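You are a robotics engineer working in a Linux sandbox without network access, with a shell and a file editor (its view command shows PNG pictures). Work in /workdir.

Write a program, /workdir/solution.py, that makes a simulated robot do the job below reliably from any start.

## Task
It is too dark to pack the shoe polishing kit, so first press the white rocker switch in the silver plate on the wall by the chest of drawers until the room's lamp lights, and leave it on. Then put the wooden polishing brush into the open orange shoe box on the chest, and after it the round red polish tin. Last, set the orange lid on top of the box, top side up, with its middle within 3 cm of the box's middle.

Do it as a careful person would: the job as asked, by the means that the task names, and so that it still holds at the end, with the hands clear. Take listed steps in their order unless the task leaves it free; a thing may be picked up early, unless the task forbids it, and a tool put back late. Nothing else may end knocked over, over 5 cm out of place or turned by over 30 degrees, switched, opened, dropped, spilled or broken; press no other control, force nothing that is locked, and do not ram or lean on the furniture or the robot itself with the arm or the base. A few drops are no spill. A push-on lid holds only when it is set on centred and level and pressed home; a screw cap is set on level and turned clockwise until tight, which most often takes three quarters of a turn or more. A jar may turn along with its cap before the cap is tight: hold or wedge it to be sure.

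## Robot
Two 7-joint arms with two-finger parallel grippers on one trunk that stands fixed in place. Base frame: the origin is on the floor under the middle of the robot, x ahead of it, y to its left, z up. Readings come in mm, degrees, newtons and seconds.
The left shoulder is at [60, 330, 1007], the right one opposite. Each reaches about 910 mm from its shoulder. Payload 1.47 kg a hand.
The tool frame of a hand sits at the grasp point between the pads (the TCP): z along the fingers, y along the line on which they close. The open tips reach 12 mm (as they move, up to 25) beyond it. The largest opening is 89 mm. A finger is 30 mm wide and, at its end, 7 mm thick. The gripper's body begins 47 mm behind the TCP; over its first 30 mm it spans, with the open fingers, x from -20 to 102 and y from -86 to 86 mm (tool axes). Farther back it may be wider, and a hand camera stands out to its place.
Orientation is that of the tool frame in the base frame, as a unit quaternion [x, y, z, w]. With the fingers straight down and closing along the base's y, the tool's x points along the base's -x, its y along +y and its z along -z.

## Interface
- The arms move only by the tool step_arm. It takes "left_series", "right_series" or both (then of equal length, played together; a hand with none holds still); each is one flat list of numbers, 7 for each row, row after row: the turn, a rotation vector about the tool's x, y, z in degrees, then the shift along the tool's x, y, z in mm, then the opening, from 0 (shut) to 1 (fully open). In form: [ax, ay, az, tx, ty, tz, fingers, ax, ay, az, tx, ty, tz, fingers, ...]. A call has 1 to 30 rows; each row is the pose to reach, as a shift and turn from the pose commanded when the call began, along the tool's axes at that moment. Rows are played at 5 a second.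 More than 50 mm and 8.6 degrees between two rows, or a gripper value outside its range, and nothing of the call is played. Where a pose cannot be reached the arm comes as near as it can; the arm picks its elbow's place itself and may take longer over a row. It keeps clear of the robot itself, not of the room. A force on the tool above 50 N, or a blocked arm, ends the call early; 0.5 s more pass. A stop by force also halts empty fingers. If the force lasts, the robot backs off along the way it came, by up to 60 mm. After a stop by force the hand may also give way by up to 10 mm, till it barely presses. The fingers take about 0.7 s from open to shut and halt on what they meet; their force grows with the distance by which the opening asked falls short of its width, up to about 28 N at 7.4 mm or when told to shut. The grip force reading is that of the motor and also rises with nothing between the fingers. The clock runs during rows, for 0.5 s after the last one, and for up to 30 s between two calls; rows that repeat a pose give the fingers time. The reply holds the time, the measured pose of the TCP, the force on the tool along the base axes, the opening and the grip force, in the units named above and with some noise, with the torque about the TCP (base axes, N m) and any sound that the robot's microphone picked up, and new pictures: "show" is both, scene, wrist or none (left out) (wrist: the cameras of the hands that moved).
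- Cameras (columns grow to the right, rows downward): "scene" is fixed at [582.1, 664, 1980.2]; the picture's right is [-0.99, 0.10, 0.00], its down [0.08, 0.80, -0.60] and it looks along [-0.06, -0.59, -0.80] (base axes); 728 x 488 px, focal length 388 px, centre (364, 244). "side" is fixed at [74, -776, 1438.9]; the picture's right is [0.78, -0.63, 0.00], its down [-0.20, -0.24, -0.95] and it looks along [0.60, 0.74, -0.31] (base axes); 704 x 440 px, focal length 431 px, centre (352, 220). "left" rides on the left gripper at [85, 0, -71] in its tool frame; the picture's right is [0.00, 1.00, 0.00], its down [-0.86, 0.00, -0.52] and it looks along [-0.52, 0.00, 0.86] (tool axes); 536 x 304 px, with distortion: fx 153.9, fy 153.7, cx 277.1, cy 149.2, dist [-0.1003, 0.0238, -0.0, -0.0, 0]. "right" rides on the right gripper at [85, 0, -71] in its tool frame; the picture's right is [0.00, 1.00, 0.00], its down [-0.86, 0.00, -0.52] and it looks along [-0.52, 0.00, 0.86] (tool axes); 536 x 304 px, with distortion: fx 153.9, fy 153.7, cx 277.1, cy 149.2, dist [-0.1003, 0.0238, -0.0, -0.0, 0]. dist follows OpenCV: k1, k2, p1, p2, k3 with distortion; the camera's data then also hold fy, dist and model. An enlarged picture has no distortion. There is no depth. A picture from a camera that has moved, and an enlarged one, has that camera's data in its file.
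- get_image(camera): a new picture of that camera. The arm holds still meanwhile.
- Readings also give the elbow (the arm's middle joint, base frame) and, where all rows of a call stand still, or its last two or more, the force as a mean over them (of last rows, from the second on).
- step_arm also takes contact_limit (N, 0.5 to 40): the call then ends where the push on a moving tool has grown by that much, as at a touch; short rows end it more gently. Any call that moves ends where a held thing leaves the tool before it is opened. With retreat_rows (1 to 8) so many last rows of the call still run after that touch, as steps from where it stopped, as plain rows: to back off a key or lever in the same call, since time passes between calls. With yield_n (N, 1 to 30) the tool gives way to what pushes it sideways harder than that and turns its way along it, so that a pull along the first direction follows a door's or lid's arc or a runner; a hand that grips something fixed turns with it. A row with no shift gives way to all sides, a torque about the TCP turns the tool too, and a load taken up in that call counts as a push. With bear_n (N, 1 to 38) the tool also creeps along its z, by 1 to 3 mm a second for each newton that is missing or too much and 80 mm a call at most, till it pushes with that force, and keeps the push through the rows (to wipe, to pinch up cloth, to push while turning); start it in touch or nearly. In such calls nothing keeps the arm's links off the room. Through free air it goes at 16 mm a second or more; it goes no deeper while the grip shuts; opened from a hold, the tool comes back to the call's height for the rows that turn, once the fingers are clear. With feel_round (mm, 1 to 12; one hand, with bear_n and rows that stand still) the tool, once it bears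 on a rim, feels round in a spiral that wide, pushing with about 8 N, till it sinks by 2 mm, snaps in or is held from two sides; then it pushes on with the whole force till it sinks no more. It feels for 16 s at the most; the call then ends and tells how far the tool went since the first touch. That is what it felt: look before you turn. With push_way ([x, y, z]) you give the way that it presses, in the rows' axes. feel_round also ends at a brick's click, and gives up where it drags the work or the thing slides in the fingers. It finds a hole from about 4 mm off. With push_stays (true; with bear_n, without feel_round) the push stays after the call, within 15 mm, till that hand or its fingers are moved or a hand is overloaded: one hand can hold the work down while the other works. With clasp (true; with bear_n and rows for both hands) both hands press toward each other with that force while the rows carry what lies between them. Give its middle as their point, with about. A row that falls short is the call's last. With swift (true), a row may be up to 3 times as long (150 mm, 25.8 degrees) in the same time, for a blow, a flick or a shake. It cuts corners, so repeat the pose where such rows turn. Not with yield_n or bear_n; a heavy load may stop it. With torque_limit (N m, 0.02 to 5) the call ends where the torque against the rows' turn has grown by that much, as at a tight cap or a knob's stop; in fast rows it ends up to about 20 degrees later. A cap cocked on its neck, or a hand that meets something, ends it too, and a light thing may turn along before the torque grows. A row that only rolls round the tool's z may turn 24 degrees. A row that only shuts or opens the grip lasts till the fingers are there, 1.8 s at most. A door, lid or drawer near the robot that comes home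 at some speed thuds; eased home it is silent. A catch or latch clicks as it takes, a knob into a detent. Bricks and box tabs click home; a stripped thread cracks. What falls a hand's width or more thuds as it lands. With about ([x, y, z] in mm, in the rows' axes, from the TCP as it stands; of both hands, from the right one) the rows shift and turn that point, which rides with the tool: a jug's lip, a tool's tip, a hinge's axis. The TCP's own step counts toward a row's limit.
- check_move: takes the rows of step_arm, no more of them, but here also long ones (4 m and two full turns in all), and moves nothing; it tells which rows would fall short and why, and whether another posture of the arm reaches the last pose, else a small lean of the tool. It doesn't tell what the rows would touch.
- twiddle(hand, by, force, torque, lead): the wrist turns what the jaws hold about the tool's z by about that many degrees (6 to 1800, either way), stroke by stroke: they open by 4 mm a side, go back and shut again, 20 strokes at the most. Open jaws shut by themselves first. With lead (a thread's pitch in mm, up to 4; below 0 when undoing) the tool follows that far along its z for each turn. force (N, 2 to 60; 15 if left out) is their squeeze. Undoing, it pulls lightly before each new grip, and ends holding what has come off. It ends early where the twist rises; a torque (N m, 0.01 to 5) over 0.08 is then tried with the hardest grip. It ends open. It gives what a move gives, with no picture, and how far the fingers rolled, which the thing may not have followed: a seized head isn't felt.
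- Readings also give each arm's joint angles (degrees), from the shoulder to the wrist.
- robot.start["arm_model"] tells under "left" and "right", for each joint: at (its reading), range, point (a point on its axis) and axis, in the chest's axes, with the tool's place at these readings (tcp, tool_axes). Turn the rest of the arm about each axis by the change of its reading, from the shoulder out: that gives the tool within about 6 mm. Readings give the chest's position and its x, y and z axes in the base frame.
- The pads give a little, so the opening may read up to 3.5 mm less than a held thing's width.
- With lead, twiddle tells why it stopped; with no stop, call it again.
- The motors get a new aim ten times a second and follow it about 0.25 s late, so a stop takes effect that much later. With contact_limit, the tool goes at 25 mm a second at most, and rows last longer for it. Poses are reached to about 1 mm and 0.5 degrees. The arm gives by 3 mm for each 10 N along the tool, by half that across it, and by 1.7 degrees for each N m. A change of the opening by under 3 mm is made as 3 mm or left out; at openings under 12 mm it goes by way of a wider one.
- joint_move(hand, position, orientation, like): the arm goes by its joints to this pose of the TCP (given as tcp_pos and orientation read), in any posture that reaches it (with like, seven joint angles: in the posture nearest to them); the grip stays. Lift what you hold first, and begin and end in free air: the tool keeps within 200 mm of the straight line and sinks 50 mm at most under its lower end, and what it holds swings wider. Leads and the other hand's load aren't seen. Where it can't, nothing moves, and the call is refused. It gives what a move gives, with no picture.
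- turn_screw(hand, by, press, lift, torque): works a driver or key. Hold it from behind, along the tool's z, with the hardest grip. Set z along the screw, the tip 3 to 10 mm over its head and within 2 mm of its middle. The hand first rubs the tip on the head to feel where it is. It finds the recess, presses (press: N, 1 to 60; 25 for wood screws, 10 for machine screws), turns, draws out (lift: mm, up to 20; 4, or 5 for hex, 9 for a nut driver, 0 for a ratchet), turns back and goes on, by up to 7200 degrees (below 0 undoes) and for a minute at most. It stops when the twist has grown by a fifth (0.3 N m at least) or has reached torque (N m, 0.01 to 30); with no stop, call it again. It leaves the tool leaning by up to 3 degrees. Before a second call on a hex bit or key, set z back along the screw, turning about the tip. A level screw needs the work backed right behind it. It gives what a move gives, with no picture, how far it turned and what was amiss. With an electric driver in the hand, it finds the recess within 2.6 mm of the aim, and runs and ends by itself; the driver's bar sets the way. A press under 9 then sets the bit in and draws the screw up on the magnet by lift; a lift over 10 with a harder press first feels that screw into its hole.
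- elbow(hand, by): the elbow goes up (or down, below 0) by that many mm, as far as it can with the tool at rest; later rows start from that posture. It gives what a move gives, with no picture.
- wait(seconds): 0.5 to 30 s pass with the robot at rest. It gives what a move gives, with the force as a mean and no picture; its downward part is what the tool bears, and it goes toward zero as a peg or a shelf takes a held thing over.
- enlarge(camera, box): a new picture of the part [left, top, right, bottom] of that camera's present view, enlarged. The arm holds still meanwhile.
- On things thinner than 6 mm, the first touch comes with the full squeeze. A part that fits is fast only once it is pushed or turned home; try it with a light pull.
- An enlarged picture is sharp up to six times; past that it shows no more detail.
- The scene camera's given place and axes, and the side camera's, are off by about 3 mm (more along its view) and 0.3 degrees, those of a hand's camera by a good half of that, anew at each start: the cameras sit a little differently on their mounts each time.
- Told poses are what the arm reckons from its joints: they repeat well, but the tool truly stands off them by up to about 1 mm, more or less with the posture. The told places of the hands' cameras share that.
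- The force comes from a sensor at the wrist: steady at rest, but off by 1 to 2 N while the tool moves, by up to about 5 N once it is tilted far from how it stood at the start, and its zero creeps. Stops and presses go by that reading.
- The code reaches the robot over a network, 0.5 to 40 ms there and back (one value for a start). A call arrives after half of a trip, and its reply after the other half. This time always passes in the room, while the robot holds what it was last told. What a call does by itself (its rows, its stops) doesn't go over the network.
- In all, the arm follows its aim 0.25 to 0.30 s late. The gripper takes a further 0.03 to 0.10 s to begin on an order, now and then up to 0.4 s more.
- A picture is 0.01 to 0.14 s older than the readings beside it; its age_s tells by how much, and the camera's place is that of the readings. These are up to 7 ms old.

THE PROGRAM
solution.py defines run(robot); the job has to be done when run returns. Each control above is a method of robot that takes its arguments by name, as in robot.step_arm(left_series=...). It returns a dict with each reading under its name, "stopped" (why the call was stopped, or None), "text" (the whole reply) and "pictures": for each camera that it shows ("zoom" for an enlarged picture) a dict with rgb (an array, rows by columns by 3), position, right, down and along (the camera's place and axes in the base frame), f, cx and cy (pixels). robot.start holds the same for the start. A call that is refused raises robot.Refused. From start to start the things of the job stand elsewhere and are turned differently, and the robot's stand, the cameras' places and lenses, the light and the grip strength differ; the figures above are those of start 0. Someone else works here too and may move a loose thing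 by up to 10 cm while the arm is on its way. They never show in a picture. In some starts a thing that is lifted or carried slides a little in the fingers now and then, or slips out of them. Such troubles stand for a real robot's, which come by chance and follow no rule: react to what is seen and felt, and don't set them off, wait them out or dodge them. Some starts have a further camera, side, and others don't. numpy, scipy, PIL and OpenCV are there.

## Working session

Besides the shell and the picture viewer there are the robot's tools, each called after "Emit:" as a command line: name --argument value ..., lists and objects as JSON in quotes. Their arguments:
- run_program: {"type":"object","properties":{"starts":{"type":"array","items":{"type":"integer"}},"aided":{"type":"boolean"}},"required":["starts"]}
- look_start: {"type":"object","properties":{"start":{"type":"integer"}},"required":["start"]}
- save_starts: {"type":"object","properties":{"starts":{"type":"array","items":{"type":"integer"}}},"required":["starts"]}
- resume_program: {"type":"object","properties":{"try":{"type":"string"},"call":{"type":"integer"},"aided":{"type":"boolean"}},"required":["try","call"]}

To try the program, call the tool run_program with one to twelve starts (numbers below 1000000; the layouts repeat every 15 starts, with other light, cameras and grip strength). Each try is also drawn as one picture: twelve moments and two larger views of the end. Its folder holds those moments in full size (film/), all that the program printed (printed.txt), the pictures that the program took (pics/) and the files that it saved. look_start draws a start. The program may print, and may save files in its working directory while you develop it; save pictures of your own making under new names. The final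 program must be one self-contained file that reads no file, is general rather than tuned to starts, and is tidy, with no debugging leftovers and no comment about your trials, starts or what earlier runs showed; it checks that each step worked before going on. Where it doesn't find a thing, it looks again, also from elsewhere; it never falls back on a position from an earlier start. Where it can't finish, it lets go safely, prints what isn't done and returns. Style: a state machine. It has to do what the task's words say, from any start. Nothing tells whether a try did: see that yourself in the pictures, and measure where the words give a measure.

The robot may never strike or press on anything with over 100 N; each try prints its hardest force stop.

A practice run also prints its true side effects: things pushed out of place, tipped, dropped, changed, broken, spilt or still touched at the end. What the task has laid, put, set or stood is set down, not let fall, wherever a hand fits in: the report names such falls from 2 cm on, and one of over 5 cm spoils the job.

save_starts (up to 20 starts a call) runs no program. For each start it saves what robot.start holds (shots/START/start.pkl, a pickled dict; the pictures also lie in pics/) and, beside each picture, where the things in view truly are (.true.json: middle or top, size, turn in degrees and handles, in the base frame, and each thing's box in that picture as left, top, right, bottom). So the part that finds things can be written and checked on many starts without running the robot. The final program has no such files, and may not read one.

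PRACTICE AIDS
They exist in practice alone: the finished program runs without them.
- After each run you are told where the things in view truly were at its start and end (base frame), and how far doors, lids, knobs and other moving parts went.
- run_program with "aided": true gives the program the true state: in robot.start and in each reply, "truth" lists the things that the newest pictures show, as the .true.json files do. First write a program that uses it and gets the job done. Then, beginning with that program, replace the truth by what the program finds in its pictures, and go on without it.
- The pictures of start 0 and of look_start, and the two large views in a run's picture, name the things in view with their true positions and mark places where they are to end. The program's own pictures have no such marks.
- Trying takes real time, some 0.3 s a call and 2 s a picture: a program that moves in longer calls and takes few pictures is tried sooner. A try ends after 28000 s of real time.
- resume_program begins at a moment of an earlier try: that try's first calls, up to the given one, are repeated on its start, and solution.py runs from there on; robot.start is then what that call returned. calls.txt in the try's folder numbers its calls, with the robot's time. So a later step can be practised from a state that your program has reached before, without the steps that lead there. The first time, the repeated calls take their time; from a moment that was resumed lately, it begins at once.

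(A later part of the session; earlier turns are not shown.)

```bash
cd /workdir && cat runs/021_start1/log.txt | cut -c1-220 | head -220
```

```text
#2 t=5 step_arm  | l n=23 [330.0, 419.7, 1280.1] [0.0, -0.0, -0.0] w=88.7 F=[-0.1, -0.1, 0.2] q=[-3.0, -22.0, -9.0, 84.0, -4.0, 118.0, -14.0]  
#4 t=12 step_arm  | r n=30 [402.9, -351.5, 1303.8] [-16.0, 73.0, -0.0] w=88.7 F=[-0.2, 0.4, -0.7] q=[30.0, -64.0, -9.0, 140.0, -62.0, 50.0, 55.0]  
#5 t=13 step_arm  | r n=3 [419.3, -329.8, 1300.6] [-0.0, 80.0, -0.0] w=88.7 F=[0.2, 0.4, 0.2] q=[37.0, -70.0, -21.0, 146.0, -70.0, 33.0, 50.0]  
   median 60.0 truth: brush [437.0, -212.0, 878.0] 161.0; box [467.0, 16.0, 918.0] -167.0; tin [646.0, -210.0, 871.0] -145.0; lid [512.0, 320.0, 878.0] 90.0; #6 get_image {'camera': 'right'}
  > find_rocker -> ([670.0, -327.6, 1251.9], 0.032) [1.9s]
#7 enlarge {'camera': 'right', 'box': [210, 45, 339, 149]}
  > find_rocker -> ([691.0, -328.0, 1240.6], 0.080) [9.4s]
#9 t=26 step_arm  | r n=3 [521.9, -327.9, 1240.3] [-0.0, 65.0, 0.0] w=88.7 F=[-0.2, 0.4, -0.4] q=[45.0, -49.0, -33.0, 135.0, -65.0, 32.0, 46.0]  
   median 52.0 truth: brush [437.0, -212.0, 878.0] 161.0; box [467.0, 16.0, 918.0] -167.0; tin [646.0, -210.0, 871.0] -145.0; lid [512.0, 320.0, 878.0] 90.0; #10 get_image {'camera': 'right'}
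#11 enlarge {'camera': 'right', 'box': [148, 0, 403, 131]}
  > find_rocker -> ([683.0, -328.6, 1243.9], 0.073) [16.2s]
  > find_switch -> press_switch [27.6s]
   median 52.0 truth: brush [437.0, -212.0, 878.0] 161.0; box [467.0, 16.0, 918.0] -167.0; tin [646.0, -210.0, 871.0] -145.0; lid [512.0, 320.0, 878.0] 90.0; #12 get_image {'camera': 'right'}
#13 t=44 step_arm  | r n=2 [522.1, -328.0, 1241.2] [-0.0, 65.0, 0.0] w=0.0 F=[-0.2, 0.2, -0.6] q=[45.0, -49.0, -33.0, 135.0, -65.0, 32.0, 46.0]  
#14 t=45 step_arm  | r n=3 [634.4, -328.3, 1224.3] [0.0, 65.0, 0.0] w=0.0 F=[-0.3, 0.3, -0.1] q=[57.0, -26.0, -52.0, 120.0, -62.0, 17.0, 46.0]  
#15 t=50 step_arm {'contact_limit': 6} | r n=30 [657.4, -328.6, 1223.2] [-0.0, 65.0, 0.0] w=0.0 F=[-0.9, 0.0, -0.3] q=[61.0, -21.0, -57.0, 117.0, -58.0, 14.0, 44.0] stopped in row 24 (right hand): the force on the tool c
#16 t=52 step_arm  | r n=4 [521.9, -327.8, 1240.3] [0.0, 65.0, -0.0] w=0.0 F=[-0.3, 0.4, -0.3] q=[44.0, -48.0, -33.0, 135.0, -65.0, 31.0, 46.0]  
#17 t=53 step_arm  | r n=2 [522.0, -327.9, 1240.7] [0.0, 65.0, -0.0] w=88.7 F=[-0.3, 0.2, -0.2] q=[44.0, -48.0, -33.0, 135.0, -65.0, 32.0, 46.0]  
   median 134.0 truth: brush [437.0, -212.0, 878.0] 161.0; box [467.0, 16.0, 918.0] -167.0; tin [646.0, -210.0, 871.0] -145.0; lid [512.0, 320.0, 878.0] 90.0; #18 get_image {'camera': 'right'}
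  > press_switch -> next_goal [0.1s]
  > next_goal -> find_item [0.0s]
#20 t=54 step_arm  | l n=4 [343.5, 341.0, 1195.5] [0.0, 31.0, -0.0] w=88.7 F=[-0.4, 0.0, 0.6] q=[-3.0, -58.0, -0.0, 134.0, 1.0, 74.0, -3.0]  
#22 t=57 step_arm  | r n=10 [342.2, 50.4, 1196.6] [0.0, 31.0, 0.0] w=88.7 F=[-0.4, -0.2, -0.5] q=[59.0, -11.0, 7.0, 99.0, -27.0, 79.0, 68.0]  
   median 89.0 truth: brush [437.0, -212.0, 878.0] 161.0; box [467.0, 16.0, 918.0] -167.0; tin [646.0, -210.0, 871.0] -145.0; lid [512.0, 320.0, 878.0] 90.0; #23 get_image {'camera': 'right'}
  > search box -> (<[471.3, 18.4, 918.0] yaw 15.0>, 0.843) [0.2s]
#24 enlarge {'camera': 'right', 'box': [217, 15, 367, 201]}
  > refine box -> (<[467.8, 17.3, 917.9] yaw 13.3>, 0.963) [0.1s]
  > find box -> <[467.8, 17.3, 918.0] yaw 13.3> [0.3s]
#26 t=58 step_arm  | l n=1 [343.3, 307.4, 1194.8] [0.0, 31.0, 0.0] w=88.7 F=[0.0, 0.0, -0.1] q=[-2.0, -58.0, 4.0, 134.0, 3.0, 74.0, 1.0]  
   median 80.0 truth: brush [437.0, -212.0, 878.0] 161.0; box [467.0, 16.0, 918.0] -167.0; tin [646.0, -210.0, 871.0] -145.0; lid [512.0, 320.0, 878.0] 90.0; #27 get_image {'camera': 'left'}
  > search lid -> (<[513.9, 318.7, 878.0] yaw -90.0>, 0.855) [0.2s]
  > search lid -> (<[502.5, 284.6, 963.0] yaw -90.0>, 0.573) [0.2s]
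  > search lid -> (<[502.5, 278.9, 978.5] yaw -90.0>, 0.556) [0.2s]
  > search lid -> (<[451.3, 273.3, 994.0] yaw -85.0>, 0.490) [0.2s]
#28 enlarge {'camera': 'left', 'box': [201, 50, 345, 149]}
  > refine lid -> (<[513.4, 315.0, 879.1] yaw -89.8>, 0.985) [0.1s]
  > find lid -> <[513.4, 315.0, 878.0] yaw -89.8> [0.8s]
#30 t=60 step_arm  | r n=1 [343.7, 17.3, 1195.1] [0.0, 31.0, 0.0] w=88.7 F=[-0.3, -0.1, -0.3] q=[58.0, -17.0, 6.0, 105.0, -27.0, 78.0, 66.0]  
   median 89.0 truth: brush [437.0, -212.0, 878.0] 161.0; box [467.0, 16.0, 918.0] -167.0; tin [646.0, -210.0, 871.0] -145.0; lid [512.0, 320.0, 878.0] 90.0; #31 get_image {'camera': 'right'}
  > search chest -> (<[481.8, 101.8, 430.0] yaw 0.0>, 0.495) [0.1s]
#32 enlarge {'camera': 'right', 'box': [126, 38, 376, 196]}
  > refine chest -> (<[480.8, 98.6, 430.0] yaw -0.1>, 0.527) [0.1s]
  > find chest -> <[480.8, 98.6, 430.0] yaw -0.1> [0.2s]
#34 t=62 step_arm  | r n=4 [343.1, -153.4, 1195.5] [-0.0, 31.0, -0.0] w=88.7 F=[-0.1, 0.1, -0.5] q=[57.0, -44.0, -5.0, 125.0, -28.0, 80.0, 53.0]  
   median 106.0 truth: brush [437.0, -212.0, 878.0] 161.0; box [467.0, 16.0, 918.0] -167.0; tin [646.0, -210.0, 871.0] -145.0; lid [512.0, 320.0, 878.0] 90.0; #35 get_image {'camera': 'right'}
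  > search brush -> (<[438.8, -207.7, 878.5] yaw -20.0>, 0.850) [0.3s]
  > search brush -> (<[596.3, 158.1, 914.5] yaw 15.0>, 0.164) [0.1s]
  > search brush -> (<[369.6, 14.7, 881.5] yaw -85.0>, 0.390) [0.2s]
#36 enlarge {'camera': 'right', 'box': [265, 83, 327, 168]}
  > refine brush -> (<[437.9, -210.6, 878.5] yaw -19.0>, 0.992) [0.1s]
  > find brush -> <[437.9, -210.6, 878.5] yaw -19.0> [0.8s]
   median 102.0 truth: brush [437.0, -212.0, 878.0] 161.0; box [467.0, 16.0, 918.0] -167.0; tin [646.0, -210.0, 871.0] -145.0; lid [512.0, 320.0, 878.0] 90.0; #37 get_image {'camera': 'right'}
  > search tin -> (<[642.8, -204.7, 871.0] yaw 0.0>, 0.792) [0.2s]
  > search tin -> (<[557.3, 473.1, 907.0] yaw 0.0>, 0.247) [0.1s]
  > search tin -> (<[351.6, -75.3, 874.0] yaw 0.0>, 0.130) [0.1s]
#38 enlarge {'camera': 'right', 'box': [269, 31, 320, 83]}
  > refine tin -> (<[646.1, -207.9, 871.0] yaw 0.0>, 1.000) [0.1s]
  > find_item -> reach_item [2.6s]
  > choose -> <plan right [437.9, -210.6, 891.2] [-19.0, 0.0, 0.0] w=72 m=35.0> [0.0s]
#41 t=68 step_arm  | r n=7 [438.4, -209.7, 1031.8] [-19.0, -0.0, -0.0] w=88.7 F=[-0.1, 0.0, -0.2] q=[54.0, -19.0, -32.0, 122.0, -10.0, 74.0, 45.0]  
#42 t=70 step_arm  | r n=2 [438.4, -209.7, 1031.8] [-19.0, -0.0, -0.0] w=71.6 F=[-0.1, -0.2, 0.0] q=[54.0, -19.0, -32.0, 122.0, -10.0, 74.0, 45.0]  
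  > reach_item -> take_item [3.3s]
   median 69.0 truth: brush [437.0, -212.0, 878.0] 161.0; box [467.0, 16.0, 918.0] -167.0; tin [646.0, -210.0, 871.0] -145.0; lid [512.0, 320.0, 878.0] 90.0; drawer [414.0, 100.0, 733.0] None; #43 get_image {'camera': 'l
  > search box -> (<[474.2, 7.4, 918.0] yaw 15.0>, 0.737) [0.1s]
#44 enlarge {'camera': 'left', 'box': [320, 19, 476, 199]}
  > refine box -> (<[467.9, 15.0, 925.1] yaw 13.4>, 0.831) [0.1s]
  > look_again left box -> True [0.2s]
   median 72.0 truth: brush [437.0, -212.0, 878.0] 161.0; box [467.0, 16.0, 918.0] -167.0; tin [646.0, -210.0, 871.0] -145.0; lid [512.0, 320.0, 878.0] 90.0; drawer [414.0, 100.0, 733.0] None; #45 get_image {'camera': 'r
  > search brush -> (<[439.9, -211.6, 878.5] yaw -20.0>, 0.913) [0.1s]
#46 enlarge {'camera': 'right', 'box': [241, 47, 316, 179]}
  > refine brush -> (<[439.8, -212.4, 878.5] yaw -19.0>, 1.000) [0.1s]
  > look_again right brush -> True [0.3s]
#47 t=75 step_arm {'contact_limit': 4} | r n=20 [438.0, -211.3, 936.6] [-19.0, -0.0, -0.0] w=71.6 F=[0.1, 0.0, 0.3] q=[55.0, -15.0, -36.0, 135.0, -10.0, 58.0, 44.0]  
   median 59.0 truth: brush [437.0, -212.0, 878.0] 161.0; box [467.0, 16.0, 918.0] -167.0; tin [646.0, -210.0, 871.0] -145.0; lid [512.0, 320.0, 878.0] 90.0; drawer [414.0, 100.0, 733.0] None; #48 get_image {'camera': 'r
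  > search brush -> (<[440.8, -212.5, 878.5] yaw -20.0>, 0.931) [0.1s]
#49 enlarge {'camera': 'right', 'box': [217, 42, 341, 229]}
  > refine brush -> (<[440.8, -212.8, 878.5] yaw -19.1>, 0.902) [0.1s]
  > look_again right brush -> True [0.3s]
#50 t=77 step_arm {'contact_limit': 4} | r n=10 [440.8, -211.9, 890.7] [-19.0, 0.0, 0.0] w=71.6 F=[-0.2, 0.1, -0.2] q=[54.0, -10.0, -37.0, 139.0, -8.0, 49.0, 43.0]  
#51 t=79 step_arm  | r n=2 [440.8, -211.9, 890.8] [-19.0, 0.0, 0.0] w=45.6 F=[-0.1, 0.1, -0.1] q=[54.0, -10.0, -37.0, 139.0, -8.0, 49.0, 43.0]  
#52 t=80 step_arm  | r n=6 [440.0, -212.4, 1032.9] [-19.0, 0.0, 0.0] w=45.6 F=[-0.4, 0.0, -0.8] q=[54.0, -19.0, -32.0, 122.0, -10.0, 74.0, 46.0]  
  > take_item -> stow_item [0.8s]
   median 72.0 truth: brush [437.0, -211.0, 1020.0] 161.0; box [467.0, 16.0, 918.0] -167.0; tin [646.0, -210.0, 871.0] -145.0; lid [512.0, 320.0, 878.0] 90.0; drawer [414.0, 100.0, 733.0] None; #53 get_image {'camera': '
  > search brush -> (<[444.0, -213.6, 1020.6] yaw -20.0>, 0.639) [0.1s]
#54 enlarge {'camera': 'right', 'box': [179, 33, 377, 270]}
  > refine brush -> (<[437.3, -212.1, 1020.6] yaw -18.9>, 0.971) [0.1s]
  > look_again right brush -> True [0.2s]
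  > choose -> <plan right [409.5, -5.5, 893.8] [43.0, 0.0, 0.0] w=58 m=16.1> [0.0s]
#57 t=84 step_arm  | r n=11 [410.1, -5.1, 1034.6] [43.0, 0.0, 0.0] w=45.6 F=[-0.2, 0.0, -0.9] q=[67.0, -0.0, -24.0, 106.0, 0.0, 74.0, 0.0]  
   median 59.0 truth: brush [407.0, -7.0, 1022.0] -137.0; box [467.0, 16.0, 918.0] -167.0; tin [646.0, -210.0, 871.0] -145.0; lid [512.0, 320.0, 878.0] 90.0; drawer [414.0, 100.0, 733.0] None; #58 get_image {'camera': 'l
  > search box -> (<[474.3, 6.2, 918.0] yaw 15.0>, 0.665) [0.1s]
#59 enlarge {'camera': 'left', 'box': [321, 19, 476, 199]}
  > refine box -> (<[468.1, 14.5, 924.3] yaw 13.4>, 0.835) [0.1s]
  > look_again left box -> True [0.2s]
#60 t=91 step_arm {'contact_limit': 3} | r n=30 [410.4, -5.4, 894.8] [43.0, 0.0, -0.0] w=45.6 F=[-0.2, 0.0, -0.3] q=[65.0, 6.0, -23.0, 122.0, 3.0, 51.0, -3.0] stopped in row 30 (right hand): the force on the tool changed
#61 t=92 step_arm {'contact_limit': 3} | r n=4 [409.6, -5.5, 894.9] [43.0, 0.0, -0.0] w=45.6 F=[-0.5, -0.2, 0.3] q=[65.0, 6.0, -23.0, 122.0, 3.0, 51.0, -3.0] stopped in row 2 (right hand): the force on the tool changed b
#62 t=93 step_arm  | r n=2 [409.6, -5.5, 894.9] [43.0, 0.0, -0.0] w=57.6 F=[-0.4, -0.1, -0.1] q=[65.0, 6.0, -23.0, 122.0, 3.0, 51.0, -3.0]  
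#63 t=94 step_arm  | r n=6 [410.6, -6.3, 1034.2] [43.0, 0.0, 0.0] w=57.6 F=[-0.2, -0.1, -0.2] q=[64.0, -1.0, -21.0, 107.0, 0.0, 74.0, -0.0]  
  > stow_item -> check_item [0.8s]
#65 t=97 step_arm  | r n=10 [343.3, 16.6, 1196.1] [-0.0, 31.0, -0.0] w=57.6 F=[-0.3, 0.1, -0.2] q=[64.0, -16.0, 1.0, 104.0, -29.0, 79.0, 68.0]  
#66 t=98 step_arm  | r n=2 [343.1, 16.8, 1196.2] [-0.0, 31.0, -0.0] w=88.7 F=[-0.4, -0.1, -0.2] q=[64.0, -16.0, 1.0, 104.0, -29.0, 79.0, 67.0]  
   median 93.0 truth: brush [407.0, -8.0, 882.0] -137.0; box [467.0, 16.0, 918.0] -167.0; tin [646.0, -210.0, 871.0] -145.0; lid [512.0, 320.0, 878.0] 90.0; #67 get_image {'camera': 'right'}
  > search brush -> (<[648.8, 104.3, 878.5] yaw -75.0>, 0.253) [0.4s]
  > search brush -> (<[611.3, 158.1, 914.5] yaw -80.0>, 0.129) [0.2s]
  > search brush -> (<[408.7, -5.4, 881.5] yaw 45.0>, 0.732) [0.2s]
#68 enlarge {'camera': 'right', 'box': [244, 98, 323, 177]}
  > refine brush -> (<[408.2, -6.2, 881.5] yaw 43.6>, 1.000) [0.1s]
  > find brush -> <[408.2, -6.2, 881.5] yaw 43.6> [0.9s]
  > check_item -> next_item [0.9s]
  > next_item -> next_goal [0.0s]
  > next_goal -> find_item [0.0s]
   median 83.0 truth: brush [407.0, -8.0, 882.0] -137.0; box [467.0, 16.0, 918.0] -167.0; tin [646.0, -210.0, 871.0] -145.0; lid [512.0, 320.0, 878.0] 90.0; #69 get_image {'camera': 'right'}
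  > search box -> (<[471.3, 18.4, 918.0] yaw 15.0>, 0.848) [0.2s]
#70 enlarge {'camera': 'right', 'box': [200, 16, 351, 203]}
  > refine box -> (<[467.9, 17.3, 918.2] yaw 13.3>, 0.949) [0.1s]
  > find box -> <[467.9, 17.3, 918.0] yaw 13.3> [0.3s]
   median 64.0 truth: brush [407.0, -8.0, 882.0] -137.0; box [467.0, 16.0, 918.0] -167.0; tin [646.0, -210.0, 871.0] -145.0; lid [512.0, 320.0, 878.0] 90.0; #71 get_image {'camera': 'left'}
  > search lid -> (<[513.9, 318.7, 878.0] yaw -90.0>, 0.850) [0.2s]
  > search lid -> (<[502.5, 284.6, 963.0] yaw -90.0>, 0.580) [0.2s]
  > search lid -> (<[502.5, 278.9, 978.5] yaw -90.0>, 0.554) [0.2s]
  > search lid -> (<[451.3, 273.3, 994.0] yaw -85.0>, 0.493) [0.2s]
#72 enlarge {'camera': 'left', 'box': [200, 50, 345, 149]}
  > refine lid -> (<[513.4, 314.9, 879.4] yaw -89.8>, 0.985) [0.1s]
  > find lid -> <[513.4, 314.9, 878.0] yaw -89.8> [0.9s]
#74 t=102 step_arm  | r n=4 [343.3, -153.1, 1194.8] [0.0, 31.0, 0.0] w=88.7 F=[-0.6, 0.3, -0.1] q=[62.0, -44.0, -8.0, 125.0, -31.0, 81.0, 55.0]  
   median 103.0 truth: brush [407.0, -8.0, 882.0] -137.0; box [467.0, 16.0, 918.0] -167.0; tin [646.0, -210.0, 871.0] -145.0; lid [512.0, 320.0, 878.0] 90.0; #75 get_image {'camera': 'right'}
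  > search tin -> (<[642.8, -204.7, 871.0] yaw 0.0>, 0.794) [0.2s]
  > search tin -> (<[557.2, 473.0, 907.0] yaw 0.0>, 0.226) [0.1s]
  > search tin -> (<[354.7, -75.4, 874.0] yaw 0.0>, 0.132) [0.1s]
#76 enlarge {'camera': 'right', 'box': [269, 31, 320, 83]}
  > refine tin -> (<[646.2, -208.1, 871.0] yaw 0.0>, 1.000) [0.1s]
  > find tin -> <[646.2, -208.1, 871.0] yaw 0.0> [0.5s]
  > find_item -> reach_item [1.7s]
  > choose -> <plan right [640.2, -208.1, 887.6] [0.0, 40.0, 0.0] w=88.8 m=21.5> [0.0s]
#79 t=107 step_arm  | r n=8 [640.2, -209.2, 1028.1] [-0.0, 40.0, 0.0] w=88.7 F=[-0.2, 0.4, -0.4] q=[61.0, 0.0, -49.0, 123.0, -24.0, 19.0, 33.0]  
  > reach_item -> take_item [1.9s]
   median 63.0 truth: brush [407.0, -8.0, 882.0] -137.0; box [467.0, 16.0, 918.0] -167.0; tin [646.0, -210.0, 871.0] -145.0; lid [512.0, 320.0, 878.0] 90.0; #80 get_image {'camera': 'left'}
  > search box -> (<[474.4, 7.4, 918.0] yaw 15.0>, 0.808) [0.1s]
#81 enlarge {'camera': 'left', 'box': [320, 20, 476, 199]}
  > refine box -> (<[464.8, 17.1, 929.4] yaw 13.4>, 0.750) [0.1s]
  > look_again left box -> True [0.2s]
   median 104.0 truth: brush [407.0, -8.0, 882.0] -137.0; box [467.0, 16.0, 918.0] -167.0; tin [646.0, -210.0, 871.0] -145.0; lid [512.0, 320.0, 878.0] 90.0; #82 get_image {'camera': 'right'}
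  > search tin -> (<[648.2, -209.1, 871.0] yaw 0.0>, 0.814) [0.1s]
#83 enlarge {'camera': 'right', 'box': [238, 142, 314, 218]}
  > refine tin -> (<[647.1, -209.5, 871.0] yaw -0.0>, 1.000) [0.1s]
  > look_again right tin -> True [0.2s]
#84 t=112 step_arm {'contact_limit': 4} | r n=20 [641.1, -209.3, 932.8] [0.0, 40.0, -0.0] w=88.7 F=[-0.6, -0.1, 0.1] q=[55.0, 13.0, -45.0, 130.0, -17.0, 2.0, 30.0]  
   median 112.0 truth: brush [407.0, -8.0, 882.0] -137.0; box [467.0, 16.0, 918.0] -167.0; tin [646.0, -210.0, 871.0] -145.0; lid [512.0, 320.0, 878.0] 90.0; drawer [414.0, 100.0, 733.0] None; #85 get_image {'camera': 'r
  > search tin -> (<[645.7, -209.8, 871.0] yaw 0.0>, 0.833) [0.1s]
#86 enlarge {'camera': 'right', 'box': [220, 133, 332, 246]}
  > refine tin -> (<[647.2, -209.5, 871.0] yaw 0.0>, 1.000) [0.1s]
  > look_again right tin -> True [0.2s]
#87 t=114 step_arm {'contact_limit': 4} | r n=10 [641.3, -208.1, 887.5] [0.0, 40.0, 0.0] w=88.7 F=[-0.3, 0.1, -0.1] q=[47.0, 18.0, -37.0, 131.0, -13.0, -5.0, 30.0]  
#88 t=116 step_arm  | r n=2 [641.3, -208.4, 887.7] [0.0, 40.0, 0.0] w=74.5 F=[-0.4, 0.2, 0.1] q=[47.0, 18.0, -37.0, 131.0, -13.0, -5.0, 29.0]  
#89 t=118 step_arm  | r n=6 [640.6, -209.1, 1028.8] [0.0, 40.0, 0.0] w=74.5 F=[-0.6, 0.3, -0.6] q=[63.0, 0.0, -51.0, 123.0, -24.0, 19.0, 32.0]  
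  > take_item -> stow_item [0.6s]
   median 100.0 truth: brush [407.0, -8.0, 882.0] -137.0; box [467.0, 16.0, 918.0] -167.0; tin [645.0, -209.0, 1012.0] -144.0; lid [512.0, 320.0, 878.0] 90.0; #90 get_image {'camera': 'right'}
  > search tin -> (<[648.2, -207.8, 1012.1] yaw 0.0>, 0.570) [0.0s]
#91 enlarge {'camera': 'right', 'box': [199, 116, 349, 267]}
  > refine tin -> (<[646.6, -209.0, 1012.1] yaw -0.0>, 1.000) [0.1s]
  > look_again right tin -> True [0.1s]
  > choose -> <plan right [508.2, 52.2, 890.7] [43.0, 40.0, 0.0] w=86 m=8.0> [0.0s]
#94 t=121 step_arm  | r n=10 [508.9, 52.9, 1032.4] [43.0, 40.0, 0.0] w=74.5 F=[-0.4, -0.2, -0.6] q=[80.0, -2.0, -40.0, 125.0, 4.0, 16.0, -7.0]  
   median 61.0 truth: brush [407.0, -8.0, 882.0] -137.0; box [467.0, 16.0, 918.0] -167.0; tin [512.0, 56.0, 1016.0] -101.0; lid [512.0, 320.0, 878.0] 90.0; drawer [414.0, 100.0, 733.0] None; #95 get_image {'camera': 'lef
  > search box -> (<[472.8, 7.3, 918.0] yaw 15.0>, 0.676) [0.1s]
#96 enlarge {'camera': 'left', 'box': [320, 20, 476, 200]}
  > refine box -> (<[468.1, 14.5, 924.5] yaw 13.4>, 0.886) [0.1s]
  > look_again left box -> True [0.2s]
#97 t=128 step_arm {'contact_limit': 3} | r n=30 [508.8, 51.9, 891.9] [43.0, 40.0, 0.0] w=74.5 F=[-0.2, -0.1, -0.4] q=[55.0, 16.0, -7.0, 125.0, 68.0, -2.0, -63.0] stopped in row 30 (right hand): the force on the tool cha
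#98 t=129 step_arm {'contact_limit': 3} | r n=4 [508.6, 52.1, 891.9] [44.0, 40.0, 0.0] w=74.5 F=[-0.5, -0.2, 0.3] q=[54.0, 16.0, -6.0, 125.0, 69.0, -2.0, -64.0] stopped in row 3 (right hand): the force on the tool change
#99 t=130 step_arm  | r n=2 [508.6, 52.1, 891.8] [44.0, 40.0, 0.0] w=86.1 F=[-0.3, 0.2, -0.2] q=[54.0, 16.0, -6.0, 125.0, 69.0, -2.0, -64.0]  
#100 t=132 step_arm  | r n=6 [508.4, 52.3, 1031.3] [44.0, 40.0, 0.0] w=86.1 F=[-0.5, 0.2, -0.5] q=[77.0, -2.0, -37.0, 125.0, 5.0, 16.0, -8.0]  
  > stow_item -> check_item [0.7s]
#102 t=134 step_arm  | r n=7 [343.6, 16.7, 1196.2] [-0.0, 31.0, -0.0] w=86.1 F=[0.1, 0.0, -0.3] q=[69.0, -16.0, -4.0, 104.0, -30.0, 80.0, 68.0]  
#103 t=135 step_arm  | r n=2 [343.2, 16.9, 1195.9] [-0.0, 31.0, 0.0] w=88.7 F=[-0.4, -0.1, -0.3] q=[69.0, -17.0, -4.0, 104.0, -30.0, 80.0, 68.0]  
   median 90.0 truth: brush [407.0, -8.0, 882.0] -137.0; box [467.0, 16.0, 918.0] -167.0; tin [512.0, 56.0, 875.0] -101.0; lid [512.0, 320.0, 878.0] 90.0; #104 get_image {'camera': 'right'}
  > search tin -> (<[351.8, -111.7, 871.0] yaw 0.0>, 0.210) [0.2s]
  > search tin -> (<[542.2, 473.0, 907.0] yaw 0.0>, 0.182) [0.1s]
  > search tin -> (<[512.9, 58.0, 874.0] yaw 0.0>, 0.675) [0.1s]
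#105 enlarge {'camera': 'right', 'box': [235, 74, 287, 127]}
  > refine tin -> (<[513.4, 57.0, 874.0] yaw -0.0>, 1.000) [0.1s]
  > find tin -> <[513.4, 57.0, 874.0] yaw -0.0> [0.5s]
  > check_item -> next_item [0.5s]
  > next_item -> next_goal [0.0s]
  > next_goal -> find_lid [0.0s]
   median 62.0 truth: brush [407.0, -8.0, 882.0] -137.0; box [467.0, 16.0, 918.0] -167.0; tin [512.0, 56.0, 875.0] -101.0; lid [512.0, 320.0, 878.0] 90.0; #106 get_image {'camera': 'left'}
  > search lid -> (<[513.9, 318.7, 878.0] yaw -90.0>, 0.847) [0.2s]
  > search lid -> (<[502.5, 284.6, 963.0] yaw -90.0>, 0.580) [0.2s]
  > search lid -> (<[502.5, 278.9, 978.5] yaw -90.0>, 0.553) [0.2s]
  > search lid -> (<[451.3, 273.3, 994.0] yaw -85.0>, 0.495) [0.2s]
#107 enlarge {'camera': 'left', 'box': [200, 50, 345, 149]}
  > refine lid -> (<[513.4, 314.9, 879.3] yaw -89.8>, 0.985) [0.1s]
  > find lid -> <[513.4, 314.9, 878.0] yaw -89.8> [0.9s]
   median 87.0 truth: brush [407.0, -8.0, 882.0] -137.0; box [467.0, 16.0, 918.0] -167.0; tin [512.0, 56.0, 875.0] -101.0; lid [512.0, 320.0, 878.0] 90.0; #108 get_image {'camera': 'right'}
  > search box -> (<[471.3, 18.4, 918.0] yaw 15.0>, 0.829) [0.2s]
#109 enlarge {'camera': 'right', 'box': [201, 15, 352, 202]}
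  > refine box -> (<[467.9, 17.3, 918.0] yaw 13.3>, 0.956) [0.1s]
  > find box -> <[467.9, 17.3, 918.0] yaw 13.3> [0.3s]
   median 65.0 truth: brush [407.0, -8.0, 882.0] -137.0; box [467.0, 16.0, 918.0] -167.0; tin [512.0, 56.0, 875.0] -101.0; lid [512.0, 320.0, 878.0] 90.0; #110 get_image {'camera': 'left'}
  > search box -> (<[474.4, 1.9, 918.0] yaw 15.0>, 0.781) [0.1s]
#111 enlarge {'camera': 'left', 'box': [322, 19, 478, 199]}
  > refine box -> (<[468.5, 12.4, 925.0] yaw 13.3>, 0.794) [0.1s]
  > look_again left box -> True [0.2s]
  > find_lid -> reach_lid [1.3s]
  > choose -> <plan left [452.7, 478.1, 880.0] [20.0, 0.0, -90.0] w=66 m=28.0> [0.0s]
#113 t=139 step_arm  | l n=2 [343.0, 307.2, 1194.9] [-0.0, 31.0, 0.0] w=65.9 F=[-0.4, -0.1, 0.1] q=[-2.0, -58.0, 4.0, 134.0, 3.0, 74.0, 1.0]  
#115 t=142 step_arm  | l n=15 [435.2, 524.8, 970.4] [20.0, 0.0, -90.0] w=65.9 F=[0.0, 0.2, 0.1] q=[72.0, -50.0, -119.0, 111.0, 36.0, 90.0, -36.0]  
  > reach_lid -> pinch_lid [1.1s]
   median 88.0 truth: brush [407.0, -8.0, 882.0] -137.0; box [467.0, 16.0, 918.0] -167.0; tin [512.0, 56.0, 875.0] -101.0; lid [512.0, 320.0, 878.0] 90.0; #116 get_image {'camera': 'right'}
  > search lid -> (<[514.2, 321.3, 878.0] yaw -90.0>, 0.820) [0.1s]
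#117 enlarge {'camera': 'right', 'box': [104, 51, 239, 149]}
  > refine lid -> (<[512.5, 322.4, 876.7] yaw -89.9>, 0.992) [0.1s]
  > look_again right lid -> True [0.2s]
#118 t=147 step_arm {'contact_limit': 4} | l n=19 [435.2, 525.9, 879.4] [20.0, -0.0, -90.0] w=65.9 F=[-0.1, 0.5, 0.3] q=[78.0, -59.0, -128.0, 108.0, 30.0, 86.0, -42.0]  
   median 99.0 truth: brush [407.0, -8.0, 882.0] -137.0; box [467.0, 16.0, 918.0] -167.0; tin [512.0, 56.0, 875.0] -101.0; lid [512.0, 320.0, 878.0] 90.0; #119 get_image {'camera': 'right'}
  > search lid -> (<[513.7, 319.4, 878.0] yaw -90.0>, 0.829) [0.1s]
#120 enlarge {'camera': 'right', 'box': [104, 51, 240, 149]}
  > refine lid -> (<[512.6, 322.5, 876.8] yaw -89.9>, 0.992) [0.1s]
  > look_again right lid -> True [0.2s]
#121 t=150 step_arm {'contact_limit': 4} | l n=11 [453.3, 477.7, 880.5] [20.0, 0.0, -90.0] w=65.9 F=[0.1, 0.1, 0.2] q=[79.0, -56.0, -125.0, 116.0, 33.0, 78.0, -44.0]  
```

```bash
cd /workdir && grep -E "step_arm|check |Trying|> (reach|take|stow|find_l|clasp|seat|recover|pinch|lay)" runs/021_start9/log.txt | grep -v "| l n" | sed -E 's/F=\[[^]]*\]//; s/step_arm//' | cut -c1-190 | head -120
```

```text
#4 t=12   | r n=30 [405.3, -349.0, 1303.7] [-17.0, 72.0, 0.0] w=88.8  q=[16.0, -63.0, -5.0, 142.0, -51.0, 41.0, 48.0]  
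#5 t=13   | r n=3 [420.3, -329.8, 1299.7] [0.0, 80.0, -0.0] w=88.8  q=[23.0, -66.0, -18.0, 148.0, -57.0, 21.0, 41.0]  
#9 t=24   | r n=5 [622.0, -284.6, 1242.0] [0.0, 65.0, -0.0] w=88.8  q=[32.0, -20.0, -26.0, 122.0, -46.0, 15.0, 40.0]  
#13 t=42   | r n=2 [621.6, -284.5, 1241.7] [0.0, 65.0, -0.0] w=0.0  q=[32.0, -20.0, -26.0, 122.0, -47.0, 15.0, 41.0]  
#14 t=44   | r n=3 [736.6, -285.8, 1223.3] [-0.0, 65.0, 0.0] w=0.0  q=[39.0, 5.0, -37.0, 104.0, -6.0, 7.0, 10.0]  
#15 t=49  {'contact_limit': 6} | r n=30 [757.5, -285.5, 1223.6] [-0.0, 65.0, 0.0] w=0.0  q=[34.0, 10.0, -33.0, 100.0, 2.0, 8.0, 4.0] stopped in row 22 (right hand): the force on the tool cha
#16 t=51   | r n=4 [622.3, -283.5, 1241.7] [0.0, 65.0, -1.0] w=0.0  q=[35.0, -20.0, -28.0, 121.0, -48.0, 16.0, 42.0]  
#17 t=53   | r n=2 [622.4, -283.4, 1241.6] [0.0, 65.0, -1.0] w=88.8  q=[35.0, -20.0, -28.0, 121.0, -48.0, 16.0, 42.0]  
#22 t=57   | r n=9 [442.4, 49.7, 1196.1] [0.0, 31.0, 0.0] w=88.8  q=[51.0, -2.0, 4.0, 91.0, -26.0, 74.0, 58.0]  
#30 t=59   | r n=1 [443.9, 78.2, 1196.0] [0.0, 31.0, -0.0] w=88.8  q=[52.0, 4.0, 6.0, 84.0, -27.0, 76.0, 60.0]  
#34 t=62   | r n=4 [441.9, -89.9, 1194.7] [-0.0, 31.0, 0.0] w=88.8  q=[48.0, -22.0, -5.0, 112.0, -25.0, 68.0, 48.0]  
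  > find_item -> reach_item [2.6s]
#41 t=68   | r n=5 [587.5, -122.3, 1035.7] [12.0, 10.0, -0.0] w=88.8  q=[42.0, 10.0, -22.0, 97.0, 2.0, 64.0, 8.0]  
#42 t=70   | r n=2 [587.8, -122.0, 1035.1] [12.0, 10.0, -0.0] w=72.0  q=[42.0, 10.0, -22.0, 97.0, 2.0, 64.0, 8.0]  
  > reach_item -> take_item [2.7s]
#47 t=75  {'contact_limit': 4} | r n=20 [589.5, -120.8, 938.1] [12.0, 10.0, -0.0] w=72.0  q=[41.0, 14.0, -20.0, 108.0, 4.0, 49.0, 7.0]  
#50 t=78  {'contact_limit': 4} | r n=9 [591.0, -122.2, 893.6] [12.0, 10.0, -0.0] w=72.0  q=[42.0, 18.0, -22.0, 111.0, 7.0, 43.0, 5.0]  
#51 t=79   | r n=2 [590.7, -121.1, 893.6] [12.0, 10.0, -0.0] w=45.6  q=[42.0, 18.0, -22.0, 111.0, 7.0, 43.0, 5.0]  
#52 t=81   | r n=6 [590.8, -121.8, 1035.2] [12.0, 10.0, -0.0] w=45.6  q=[42.0, 11.0, -22.0, 96.0, 3.0, 64.0, 7.0]  
  > take_item -> stow_item [0.8s]
#56 t=84   | r n=7 [546.2, 80.0, 1037.1] [39.0, 10.0, 0.0] w=45.6  q=[50.0, 25.0, -13.0, 76.0, 6.0, 70.0, -2.0]  
#59 t=90  {'contact_limit': 3} | r n=30 [544.9, 80.2, 897.7] [40.0, 10.0, 0.0] w=45.6  q=[49.0, 29.0, -11.0, 93.0, 7.0, 49.0, -4.0] stopped in row 30 (right hand): the force on the tool chan
#60 t=91  {'contact_limit': 3} | r n=4 [544.9, 80.2, 897.7] [40.0, 10.0, 0.0] w=45.6  q=[49.0, 29.0, -11.0, 93.0, 7.0, 49.0, -4.0] stopped in row 2 (right hand): the force on the tool change
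#61 t=92   | r n=2 [544.9, 80.2, 897.7] [40.0, 10.0, 0.0] w=57.6  q=[49.0, 29.0, -11.0, 93.0, 7.0, 49.0, -4.0]  
#62 t=94   | r n=6 [543.6, 80.0, 1038.0] [40.0, 10.0, -0.0] w=57.6  q=[48.0, 24.0, -11.0, 77.0, 5.0, 70.0, -2.0]  
  > stow_item -> check_item [0.8s]
#64 t=97   | r n=8 [443.0, 80.5, 1195.2] [0.0, 31.0, 0.0] w=57.6  q=[66.0, 3.0, -9.0, 85.0, -26.0, 75.0, 60.0]  
#65 t=98   | r n=2 [443.1, 80.5, 1195.1] [0.0, 31.0, 0.0] w=88.8  q=[66.0, 3.0, -9.0, 85.0, -26.0, 75.0, 59.0]  
#73 t=102   | r n=4 [442.8, -90.4, 1195.4] [-0.0, 31.0, -0.0] w=88.8  q=[64.0, -23.0, -16.0, 111.0, -31.0, 71.0, 52.0]  
  > find_item -> reach_item [1.6s]
#78 t=107   | r n=8 [729.5, -92.5, 1028.6] [30.0, 40.0, 0.0] w=88.8  q=[43.0, 24.0, -28.0, 94.0, 37.0, 30.0, -36.0]  
  > reach_item -> take_item [1.8s]
#83 t=112  {'contact_limit': 4} | r n=20 [732.7, -90.2, 932.0] [30.0, 40.0, -0.0] w=88.8  q=[36.0, 31.0, -18.0, 98.0, 48.0, 18.0, -48.0]  
#86 t=115  {'contact_limit': 4} | r n=9 [733.5, -90.5, 887.4] [30.0, 40.0, 0.0] w=88.8  q=[31.0, 35.0, -12.0, 98.0, 54.0, 13.0, -55.0]  
#87 t=116   | r n=2 [733.5, -90.5, 887.8] [30.0, 40.0, 0.0] w=74.4  q=[31.0, 35.0, -12.0, 98.0, 54.0, 13.0, -55.0]  
#88 t=118   | r n=6 [732.5, -89.9, 1028.1] [30.0, 40.0, 0.0] w=74.4  q=[41.0, 25.0, -26.0, 93.0, 37.0, 29.0, -37.0]  
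  > take_item -> stow_item [0.5s]
#93 t=120   | r n=7 [712.9, 95.5, 1031.8] [20.0, 40.0, -0.0] w=74.4  q=[61.0, 43.0, -39.0, 72.0, 23.0, 34.0, 4.0]  
#96 t=127  {'contact_limit': 3} | r n=30 [710.8, 97.0, 891.7] [20.0, 40.0, 0.0] w=74.4  q=[59.0, 51.0, -33.0, 80.0, 29.0, 17.0, 1.0] stopped in row 30 (right hand): the force on the tool cha
#97 t=128  {'contact_limit': 3} | r n=3 [710.9, 97.2, 891.6] [20.0, 40.0, 0.0] w=74.4  q=[59.0, 51.0, -32.0, 80.0, 29.0, 17.0, 1.0] stopped in row 2 (right hand): the force on the tool chang
#98 t=130   | r n=2 [710.9, 97.1, 891.0] [19.0, 40.0, 0.0] w=86.1  q=[59.0, 51.0, -32.0, 80.0, 29.0, 18.0, 1.0]  
#99 t=132   | r n=6 [711.2, 95.5, 1031.4] [20.0, 40.0, 1.0] w=86.1  q=[60.0, 42.0, -37.0, 72.0, 22.0, 34.0, 4.0]  
  > stow_item -> check_item [0.7s]
#101 t=134   | r n=7 [442.8, 83.3, 1194.7] [0.0, 31.0, -0.0] w=86.1  q=[122.0, 11.0, -73.0, 84.0, -14.0, 72.0, 53.0]  
#102 t=135   | r n=2 [443.8, 82.9, 1194.6] [-0.0, 31.0, -0.0] w=88.8  q=[121.0, 11.0, -73.0, 84.0, -14.0, 72.0, 53.0]  
  > next_goal -> find_lid [0.0s]
  > find_lid -> reach_lid [1.3s]
  > reach_lid -> pinch_lid [1.1s]
  > pinch_lid -> lay_lid [0.6s]
  > lay_lid -> find_lid [0.3s]
#142 t=170   | r n=7 [313.2, -179.1, 1085.9] [0.0, 31.0, -0.0] w=88.8  q=[101.0, -69.0, -24.0, 145.0, -55.0, 98.0, 82.0]  
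  > find_lid -> clasp_lid [1.1s]
#146 t=174   | r n=12 [613.3, -50.1, 1018.0] [-61.0, -0.0, -0.0] w=88.8  q=[171.0, -47.0, -113.0, 64.0, -42.0, 93.0, 108.0]  
#149 t=179  {'contact_limit': 3} | r n=6 [606.8, -34.4, 993.5] [-61.0, -0.0, 0.0] w=88.8  q=[170.0, -47.0, -113.0, 69.0, -43.0, 88.0, 111.0]  
  > clasp_lid -> seat_lid [0.1s]
  > seat_lid -> find_lid [0.0s]
#159 check right hand would fall short: row 1, 2, 3, 4, 5, 6 (row 1: joint 1 at its end (1 is at the shoulder); short by 7.0 mm and 2.0 degrees; another posture of the arm reaches the last p
#160 check right hand would fall short: row 1, 2, 3, 4, 5, 6, 7, 8 (row 1: joint 1 at its end (1 is at the shoulder); short by 52.0 mm and 0.0 degrees; another posture of the arm reaches the
#161 check right hand would fall short: row 1, 2, 3, 4, 5, 6, 7, 8, 9, 10 (row 1: joint 1 at its end (1 is at the shoulder); short by 46.0 mm and 0.0 degrees; another posture of the arm reac
#162 check right hand would fall short: row 1, 2, 3 (row 1: joint 1 at its end (1 is at the shoulder); short by 52.0 mm and 0.0 degrees; another posture of the arm reaches the last pose)
#163 check right hand would fall short: row 1, 2, 3, 4, 5, 8, 9, 10, 11, 12, 13, 14, 15 (row 1: joint 1 at its end (1 is at the shoulder); short by 46.0 mm and 0.0 degrees; another posture o
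#164 check right hand would fall short: row 1, 2, 3, 4, 5, 6, 7, 8, 9, 10, 11, 12, 13, 14, 15, 16, 17, 18 (row 1: joint 1 at its end (1 is at the shoulder); short by 66.0 mm and 0.0 degrees;
Trying to set the lid on the box: the right hand has no clear way.
#165 t=198  {'contact_limit': 10} | r n=2 [613.5, -63.0, 1050.2] [-91.0, 2.0, -1.0] w=88.8  q=[173.0, -51.0, -104.0, 55.0, -51.0, 104.0, 138.0]  
  > recover -> find_lid [0.0s]
#166 check right hand would fall short: row 1, 2, 3, 4, 5, 6 (row 1: joint 1 at its end (1 is at the shoulder); short by 15.0 mm and 6.0 degrees; another posture of the arm reaches the last 
#167 check right hand would fall short: row 1, 2, 3, 4, 5, 6, 7, 8 (row 1: joint 1 at its end (1 is at the shoulder); short by 55.0 mm and 0.0 degrees; another posture of the arm reaches the
#168 check right hand would fall short: row 1, 2, 3, 4, 5, 6, 7, 8, 9, 10 (row 1: joint 1 at its end (1 is at the shoulder); short by 52.0 mm and 0.0 degrees; another posture of the arm reac
#169 check right hand would fall short: row 1, 2, 3 (row 1: joint 1 at its end (1 is at the shoulder); short by 55.0 mm and 0.0 degrees; another posture of the arm reaches the last pose)
#170 check right hand would fall short: row 1, 2, 3, 4, 5, 8, 9, 10, 11, 12, 13, 14, 15 (row 1: joint 1 at its end (1 is at the shoulder); short by 52.0 mm and 0.0 degrees; another posture o
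#171 check right hand would fall short: row 1, 2, 3, 4, 5, 6, 7, 8, 9, 10, 11, 12, 13, 14, 15, 16, 17, 18 (row 1: joint 1 at its end (1 is at the shoulder); short by 71.0 mm and 0.0 degrees;
Trying to set the lid on the box: the right hand has no clear way.
  > recover -> find_lid [0.0s]
#172 check right hand would fall short: row 1, 2, 3, 4, 5, 6 (row 1: joint 1 at its end (1 is at the shoulder); short by 15.0 mm and 6.0 degrees; another posture of the arm reaches the last 
#173 check right hand would fall short: row 1, 2, 3, 4, 5, 6, 7, 8 (row 1: joint 1 at its end (1 is at the shoulder); short by 55.0 mm and 0.0 degrees; another posture of the arm reaches the
#174 check right hand would fall short: row 1, 2, 3, 4, 5, 6, 7, 8, 9, 10 (row 1: joint 1 at its end (1 is at the shoulder); short by 52.0 mm and 0.0 degrees; another posture of the arm reac
#175 check right hand would fall short: row 1, 2, 3 (row 1: joint 1 at its end (1 is at the shoulder); short by 55.0 mm and 0.0 degrees; another posture of the arm reaches the last pose)
#176 check right hand would fall short: row 1, 2, 3, 4, 5, 8, 9, 10, 11, 12, 13, 14, 15 (row 1: joint 1 at its end (1 is at the shoulder); short by 52.0 mm and 0.0 degrees; another posture o
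#177 check right hand would fall short: row 1, 2, 3, 4, 5, 6, 7, 8, 9, 10, 11, 12, 13, 14, 15, 16, 17, 18 (row 1: joint 1 at its end (1 is at the shoulder); short by 71.0 mm and 0.0 degrees;
Trying to set the lid on the box: the right hand has no clear way.
  > recover -> find_lid [0.0s]
#178 check right hand would fall short: row 1, 2, 3, 4, 5, 6 (row 1: joint 1 at its end (1 is at the shoulder); short by 15.0 mm and 6.0 degrees; another posture of the arm reaches the last 
#179 check right hand would fall short: row 1, 2, 3, 4, 5, 6, 7, 8 (row 1: joint 1 at its end (1 is at the shoulder); short by 55.0 mm and 0.0 degrees; another posture of the arm reaches the
#180 check right hand would fall short: row 1, 2, 3, 4, 5, 6, 7, 8, 9, 10 (row 1: joint 1 at its end (1 is at the shoulder); short by 52.0 mm and 0.0 degrees; another posture of the arm reac
#181 check right hand would fall short: row 1, 2, 3 (row 1: joint 1 at its end (1 is at the shoulder); short by 55.0 mm and 0.0 degrees; another posture of the arm reaches the last pose)
#182 check right hand would fall short: row 1, 2, 3, 4, 5, 8, 9, 10, 11, 12, 13, 14, 15 (row 1: joint 1 at its end (1 is at the shoulder); short by 52.0 mm and 0.0 degrees; another posture o
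#183 check right hand would fall short: row 1, 2, 3, 4, 5, 6, 7, 8, 9, 10, 11, 12, 13, 14, 15, 16, 17, 18 (row 1: joint 1 at its end (1 is at the shoulder); short by 71.0 mm and 0.0 degrees;
Trying to set the lid on the box: the right hand has no clear way.
  > recover -> find_lid [0.0s]
#184 check right hand would fall short: row 1, 2, 3, 4, 5, 6 (row 1: joint 1 at its end (1 is at the shoulder); short by 15.0 mm and 6.0 degrees; another posture of the arm reaches the last 
#185 check right hand would fall short: row 1, 2, 3, 4, 5, 6, 7, 8 (row 1: joint 1 at its end (1 is at the shoulder); short by 55.0 mm and 0.0 degrees; another posture of the arm reaches the
#186 check right hand would fall short: row 1, 2, 3, 4, 5, 6, 7, 8, 9, 10 (row 1: joint 1 at its end (1 is at the shoulder); short by 52.0 mm and 0.0 degrees; another posture of the arm reac
#187 check right hand would fall short: row 1, 2, 3 (row 1: joint 1 at its end (1 is at the shoulder); short by 55.0 mm and 0.0 degrees; another posture of the arm reaches the last pose)
#188 check right hand would fall short: row 1, 2, 3, 4, 5, 8, 9, 10, 11, 12, 13, 14, 15 (row 1: joint 1 at its end (1 is at the shoulder); short by 52.0 mm and 0.0 degrees; another posture o
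#189 check right hand would fall short: row 1, 2, 3, 4, 5, 6, 7, 8, 9, 10, 11, 12, 13, 14, 15, 16, 17, 18 (row 1: joint 1 at its end (1 is at the shoulder); short by 71.0 mm and 0.0 degrees;
Trying to set the lid on the box: the right hand has no clear way.
  > recover -> find_lid [0.0s]
#190 check right hand would fall short: row 1, 2, 3, 4, 5, 6 (row 1: joint 1 at its end (1 is at the shoulder); short by 15.0 mm and 6.0 degrees; another posture of the arm reaches the last 
#191 check right hand would fall short: row 1, 2, 3, 4, 5, 6, 7, 8 (row 1: joint 1 at its end (1 is at the shoulder); short by 55.0 mm and 0.0 degrees; another posture of the arm reaches the
#192 check right hand would fall short: row 1, 2, 3, 4, 5, 6, 7, 8, 9, 10 (row 1: joint 1 at its end (1 is at the shoulder); short by 52.0 mm and 0.0 degrees; another posture of the arm reac
#193 check right hand would fall short: row 1, 2, 3 (row 1: joint 1 at its end (1 is at the shoulder); short by 55.0 mm and 0.0 degrees; another posture of the arm reaches the last pose)
#194 check right hand would fall short: row 1, 2, 3, 4, 5, 8, 9, 10, 11, 12, 13, 14, 15 (row 1: joint 1 at its end (1 is at the shoulder); short by 52.0 mm and 0.0 degrees; another posture o
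#195 check right hand would fall short: row 1, 2, 3, 4, 5, 6, 7, 8, 9, 10, 11, 12, 13, 14, 15, 16, 17, 18 (row 1: joint 1 at its end (1 is at the shoulder); short by 71.0 mm and 0.0 degrees;
Trying to set the lid on the box: the right hand has no clear way.
  > recover -> find_lid [0.0s]
#196 check right hand would fall short: row 1, 2, 3, 4, 5, 6 (row 1: joint 1 at its end (1 is at the shoulder); short by 15.0 mm and 6.0 degrees; another posture of the arm reaches the last 
#197 check right hand would fall short: row 1, 2, 3, 4, 5, 6, 7, 8 (row 1: joint 1 at its end (1 is at the shoulder); short by 55.0 mm and 0.0 degrees; another posture of the arm reaches the
#198 check right hand would fall short: row 1, 2, 3, 4, 5, 6, 7, 8, 9, 10 (row 1: joint 1 at its end (1 is at the shoulder); short by 52.0 mm and 0.0 degrees; another posture of the arm reac
#199 check right hand would fall short: row 1, 2, 3 (row 1: joint 1 at its end (1 is at the shoulder); short by 55.0 mm and 0.0 degrees; another posture of the arm reaches the last pose)
#200 check right hand would fall short: row 1, 2, 3, 4, 5, 8, 9, 10, 11, 12, 13, 14, 15 (row 1: joint 1 at its end (1 is at the shoulder); short by 52.0 mm and 0.0 degrees; another posture o
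#201 check right hand would fall short: row 1, 2, 3, 4, 5, 6, 7, 8, 9, 10, 11, 12, 13, 14, 15, 16, 17, 18 (row 1: joint 1 at its end (1 is at the shoulder); short by 71.0 mm and 0.0 degrees;
Trying to set the lid on the box: the right hand has no clear way.
  > recover -> find_lid [0.0s]
#202 check right hand would fall short: row 1, 2, 3, 4, 5, 6 (row 1: joint 1 at its end (1 is at the shoulder); short by 15.0 mm and 6.0 degrees; another posture of the arm reaches the last 
#203 check right hand would fall short: row 1, 2, 3, 4, 5, 6, 7, 8 (row 1: joint 1 at its end (1 is at the shoulder); short by 55.0 mm and 0.0 degrees; another posture of the arm reaches the
#204 check right hand would fall short: row 1, 2, 3, 4, 5, 6, 7, 8, 9, 10 (row 1: joint 1 at its end (1 is at the shoulder); short by 52.0 mm and 0.0 degrees; another posture of the arm reac
#205 check right hand would fall short: row 1, 2, 3 (row 1: joint 1 at its end (1 is at the shoulder); short by 55.0 mm and 0.0 degrees; another posture of the arm reaches the last pose)
#206 check right hand would fall short: row 1, 2, 3, 4, 5, 8, 9, 10, 11, 12, 13, 14, 15 (row 1: joint 1 at its end (1 is at the shoulder); short by 52.0 mm and 0.0 degrees; another posture o
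#207 check right hand would fall short: row 1, 2, 3, 4, 5, 6, 7, 8, 9, 10, 11, 12, 13, 14, 15, 16, 17, 18 (row 1: joint 1 at its end (1 is at the shoulder); short by 71.0 mm and 0.0 degrees;
Trying to set the lid on the box: the right hand has no clear way.
```

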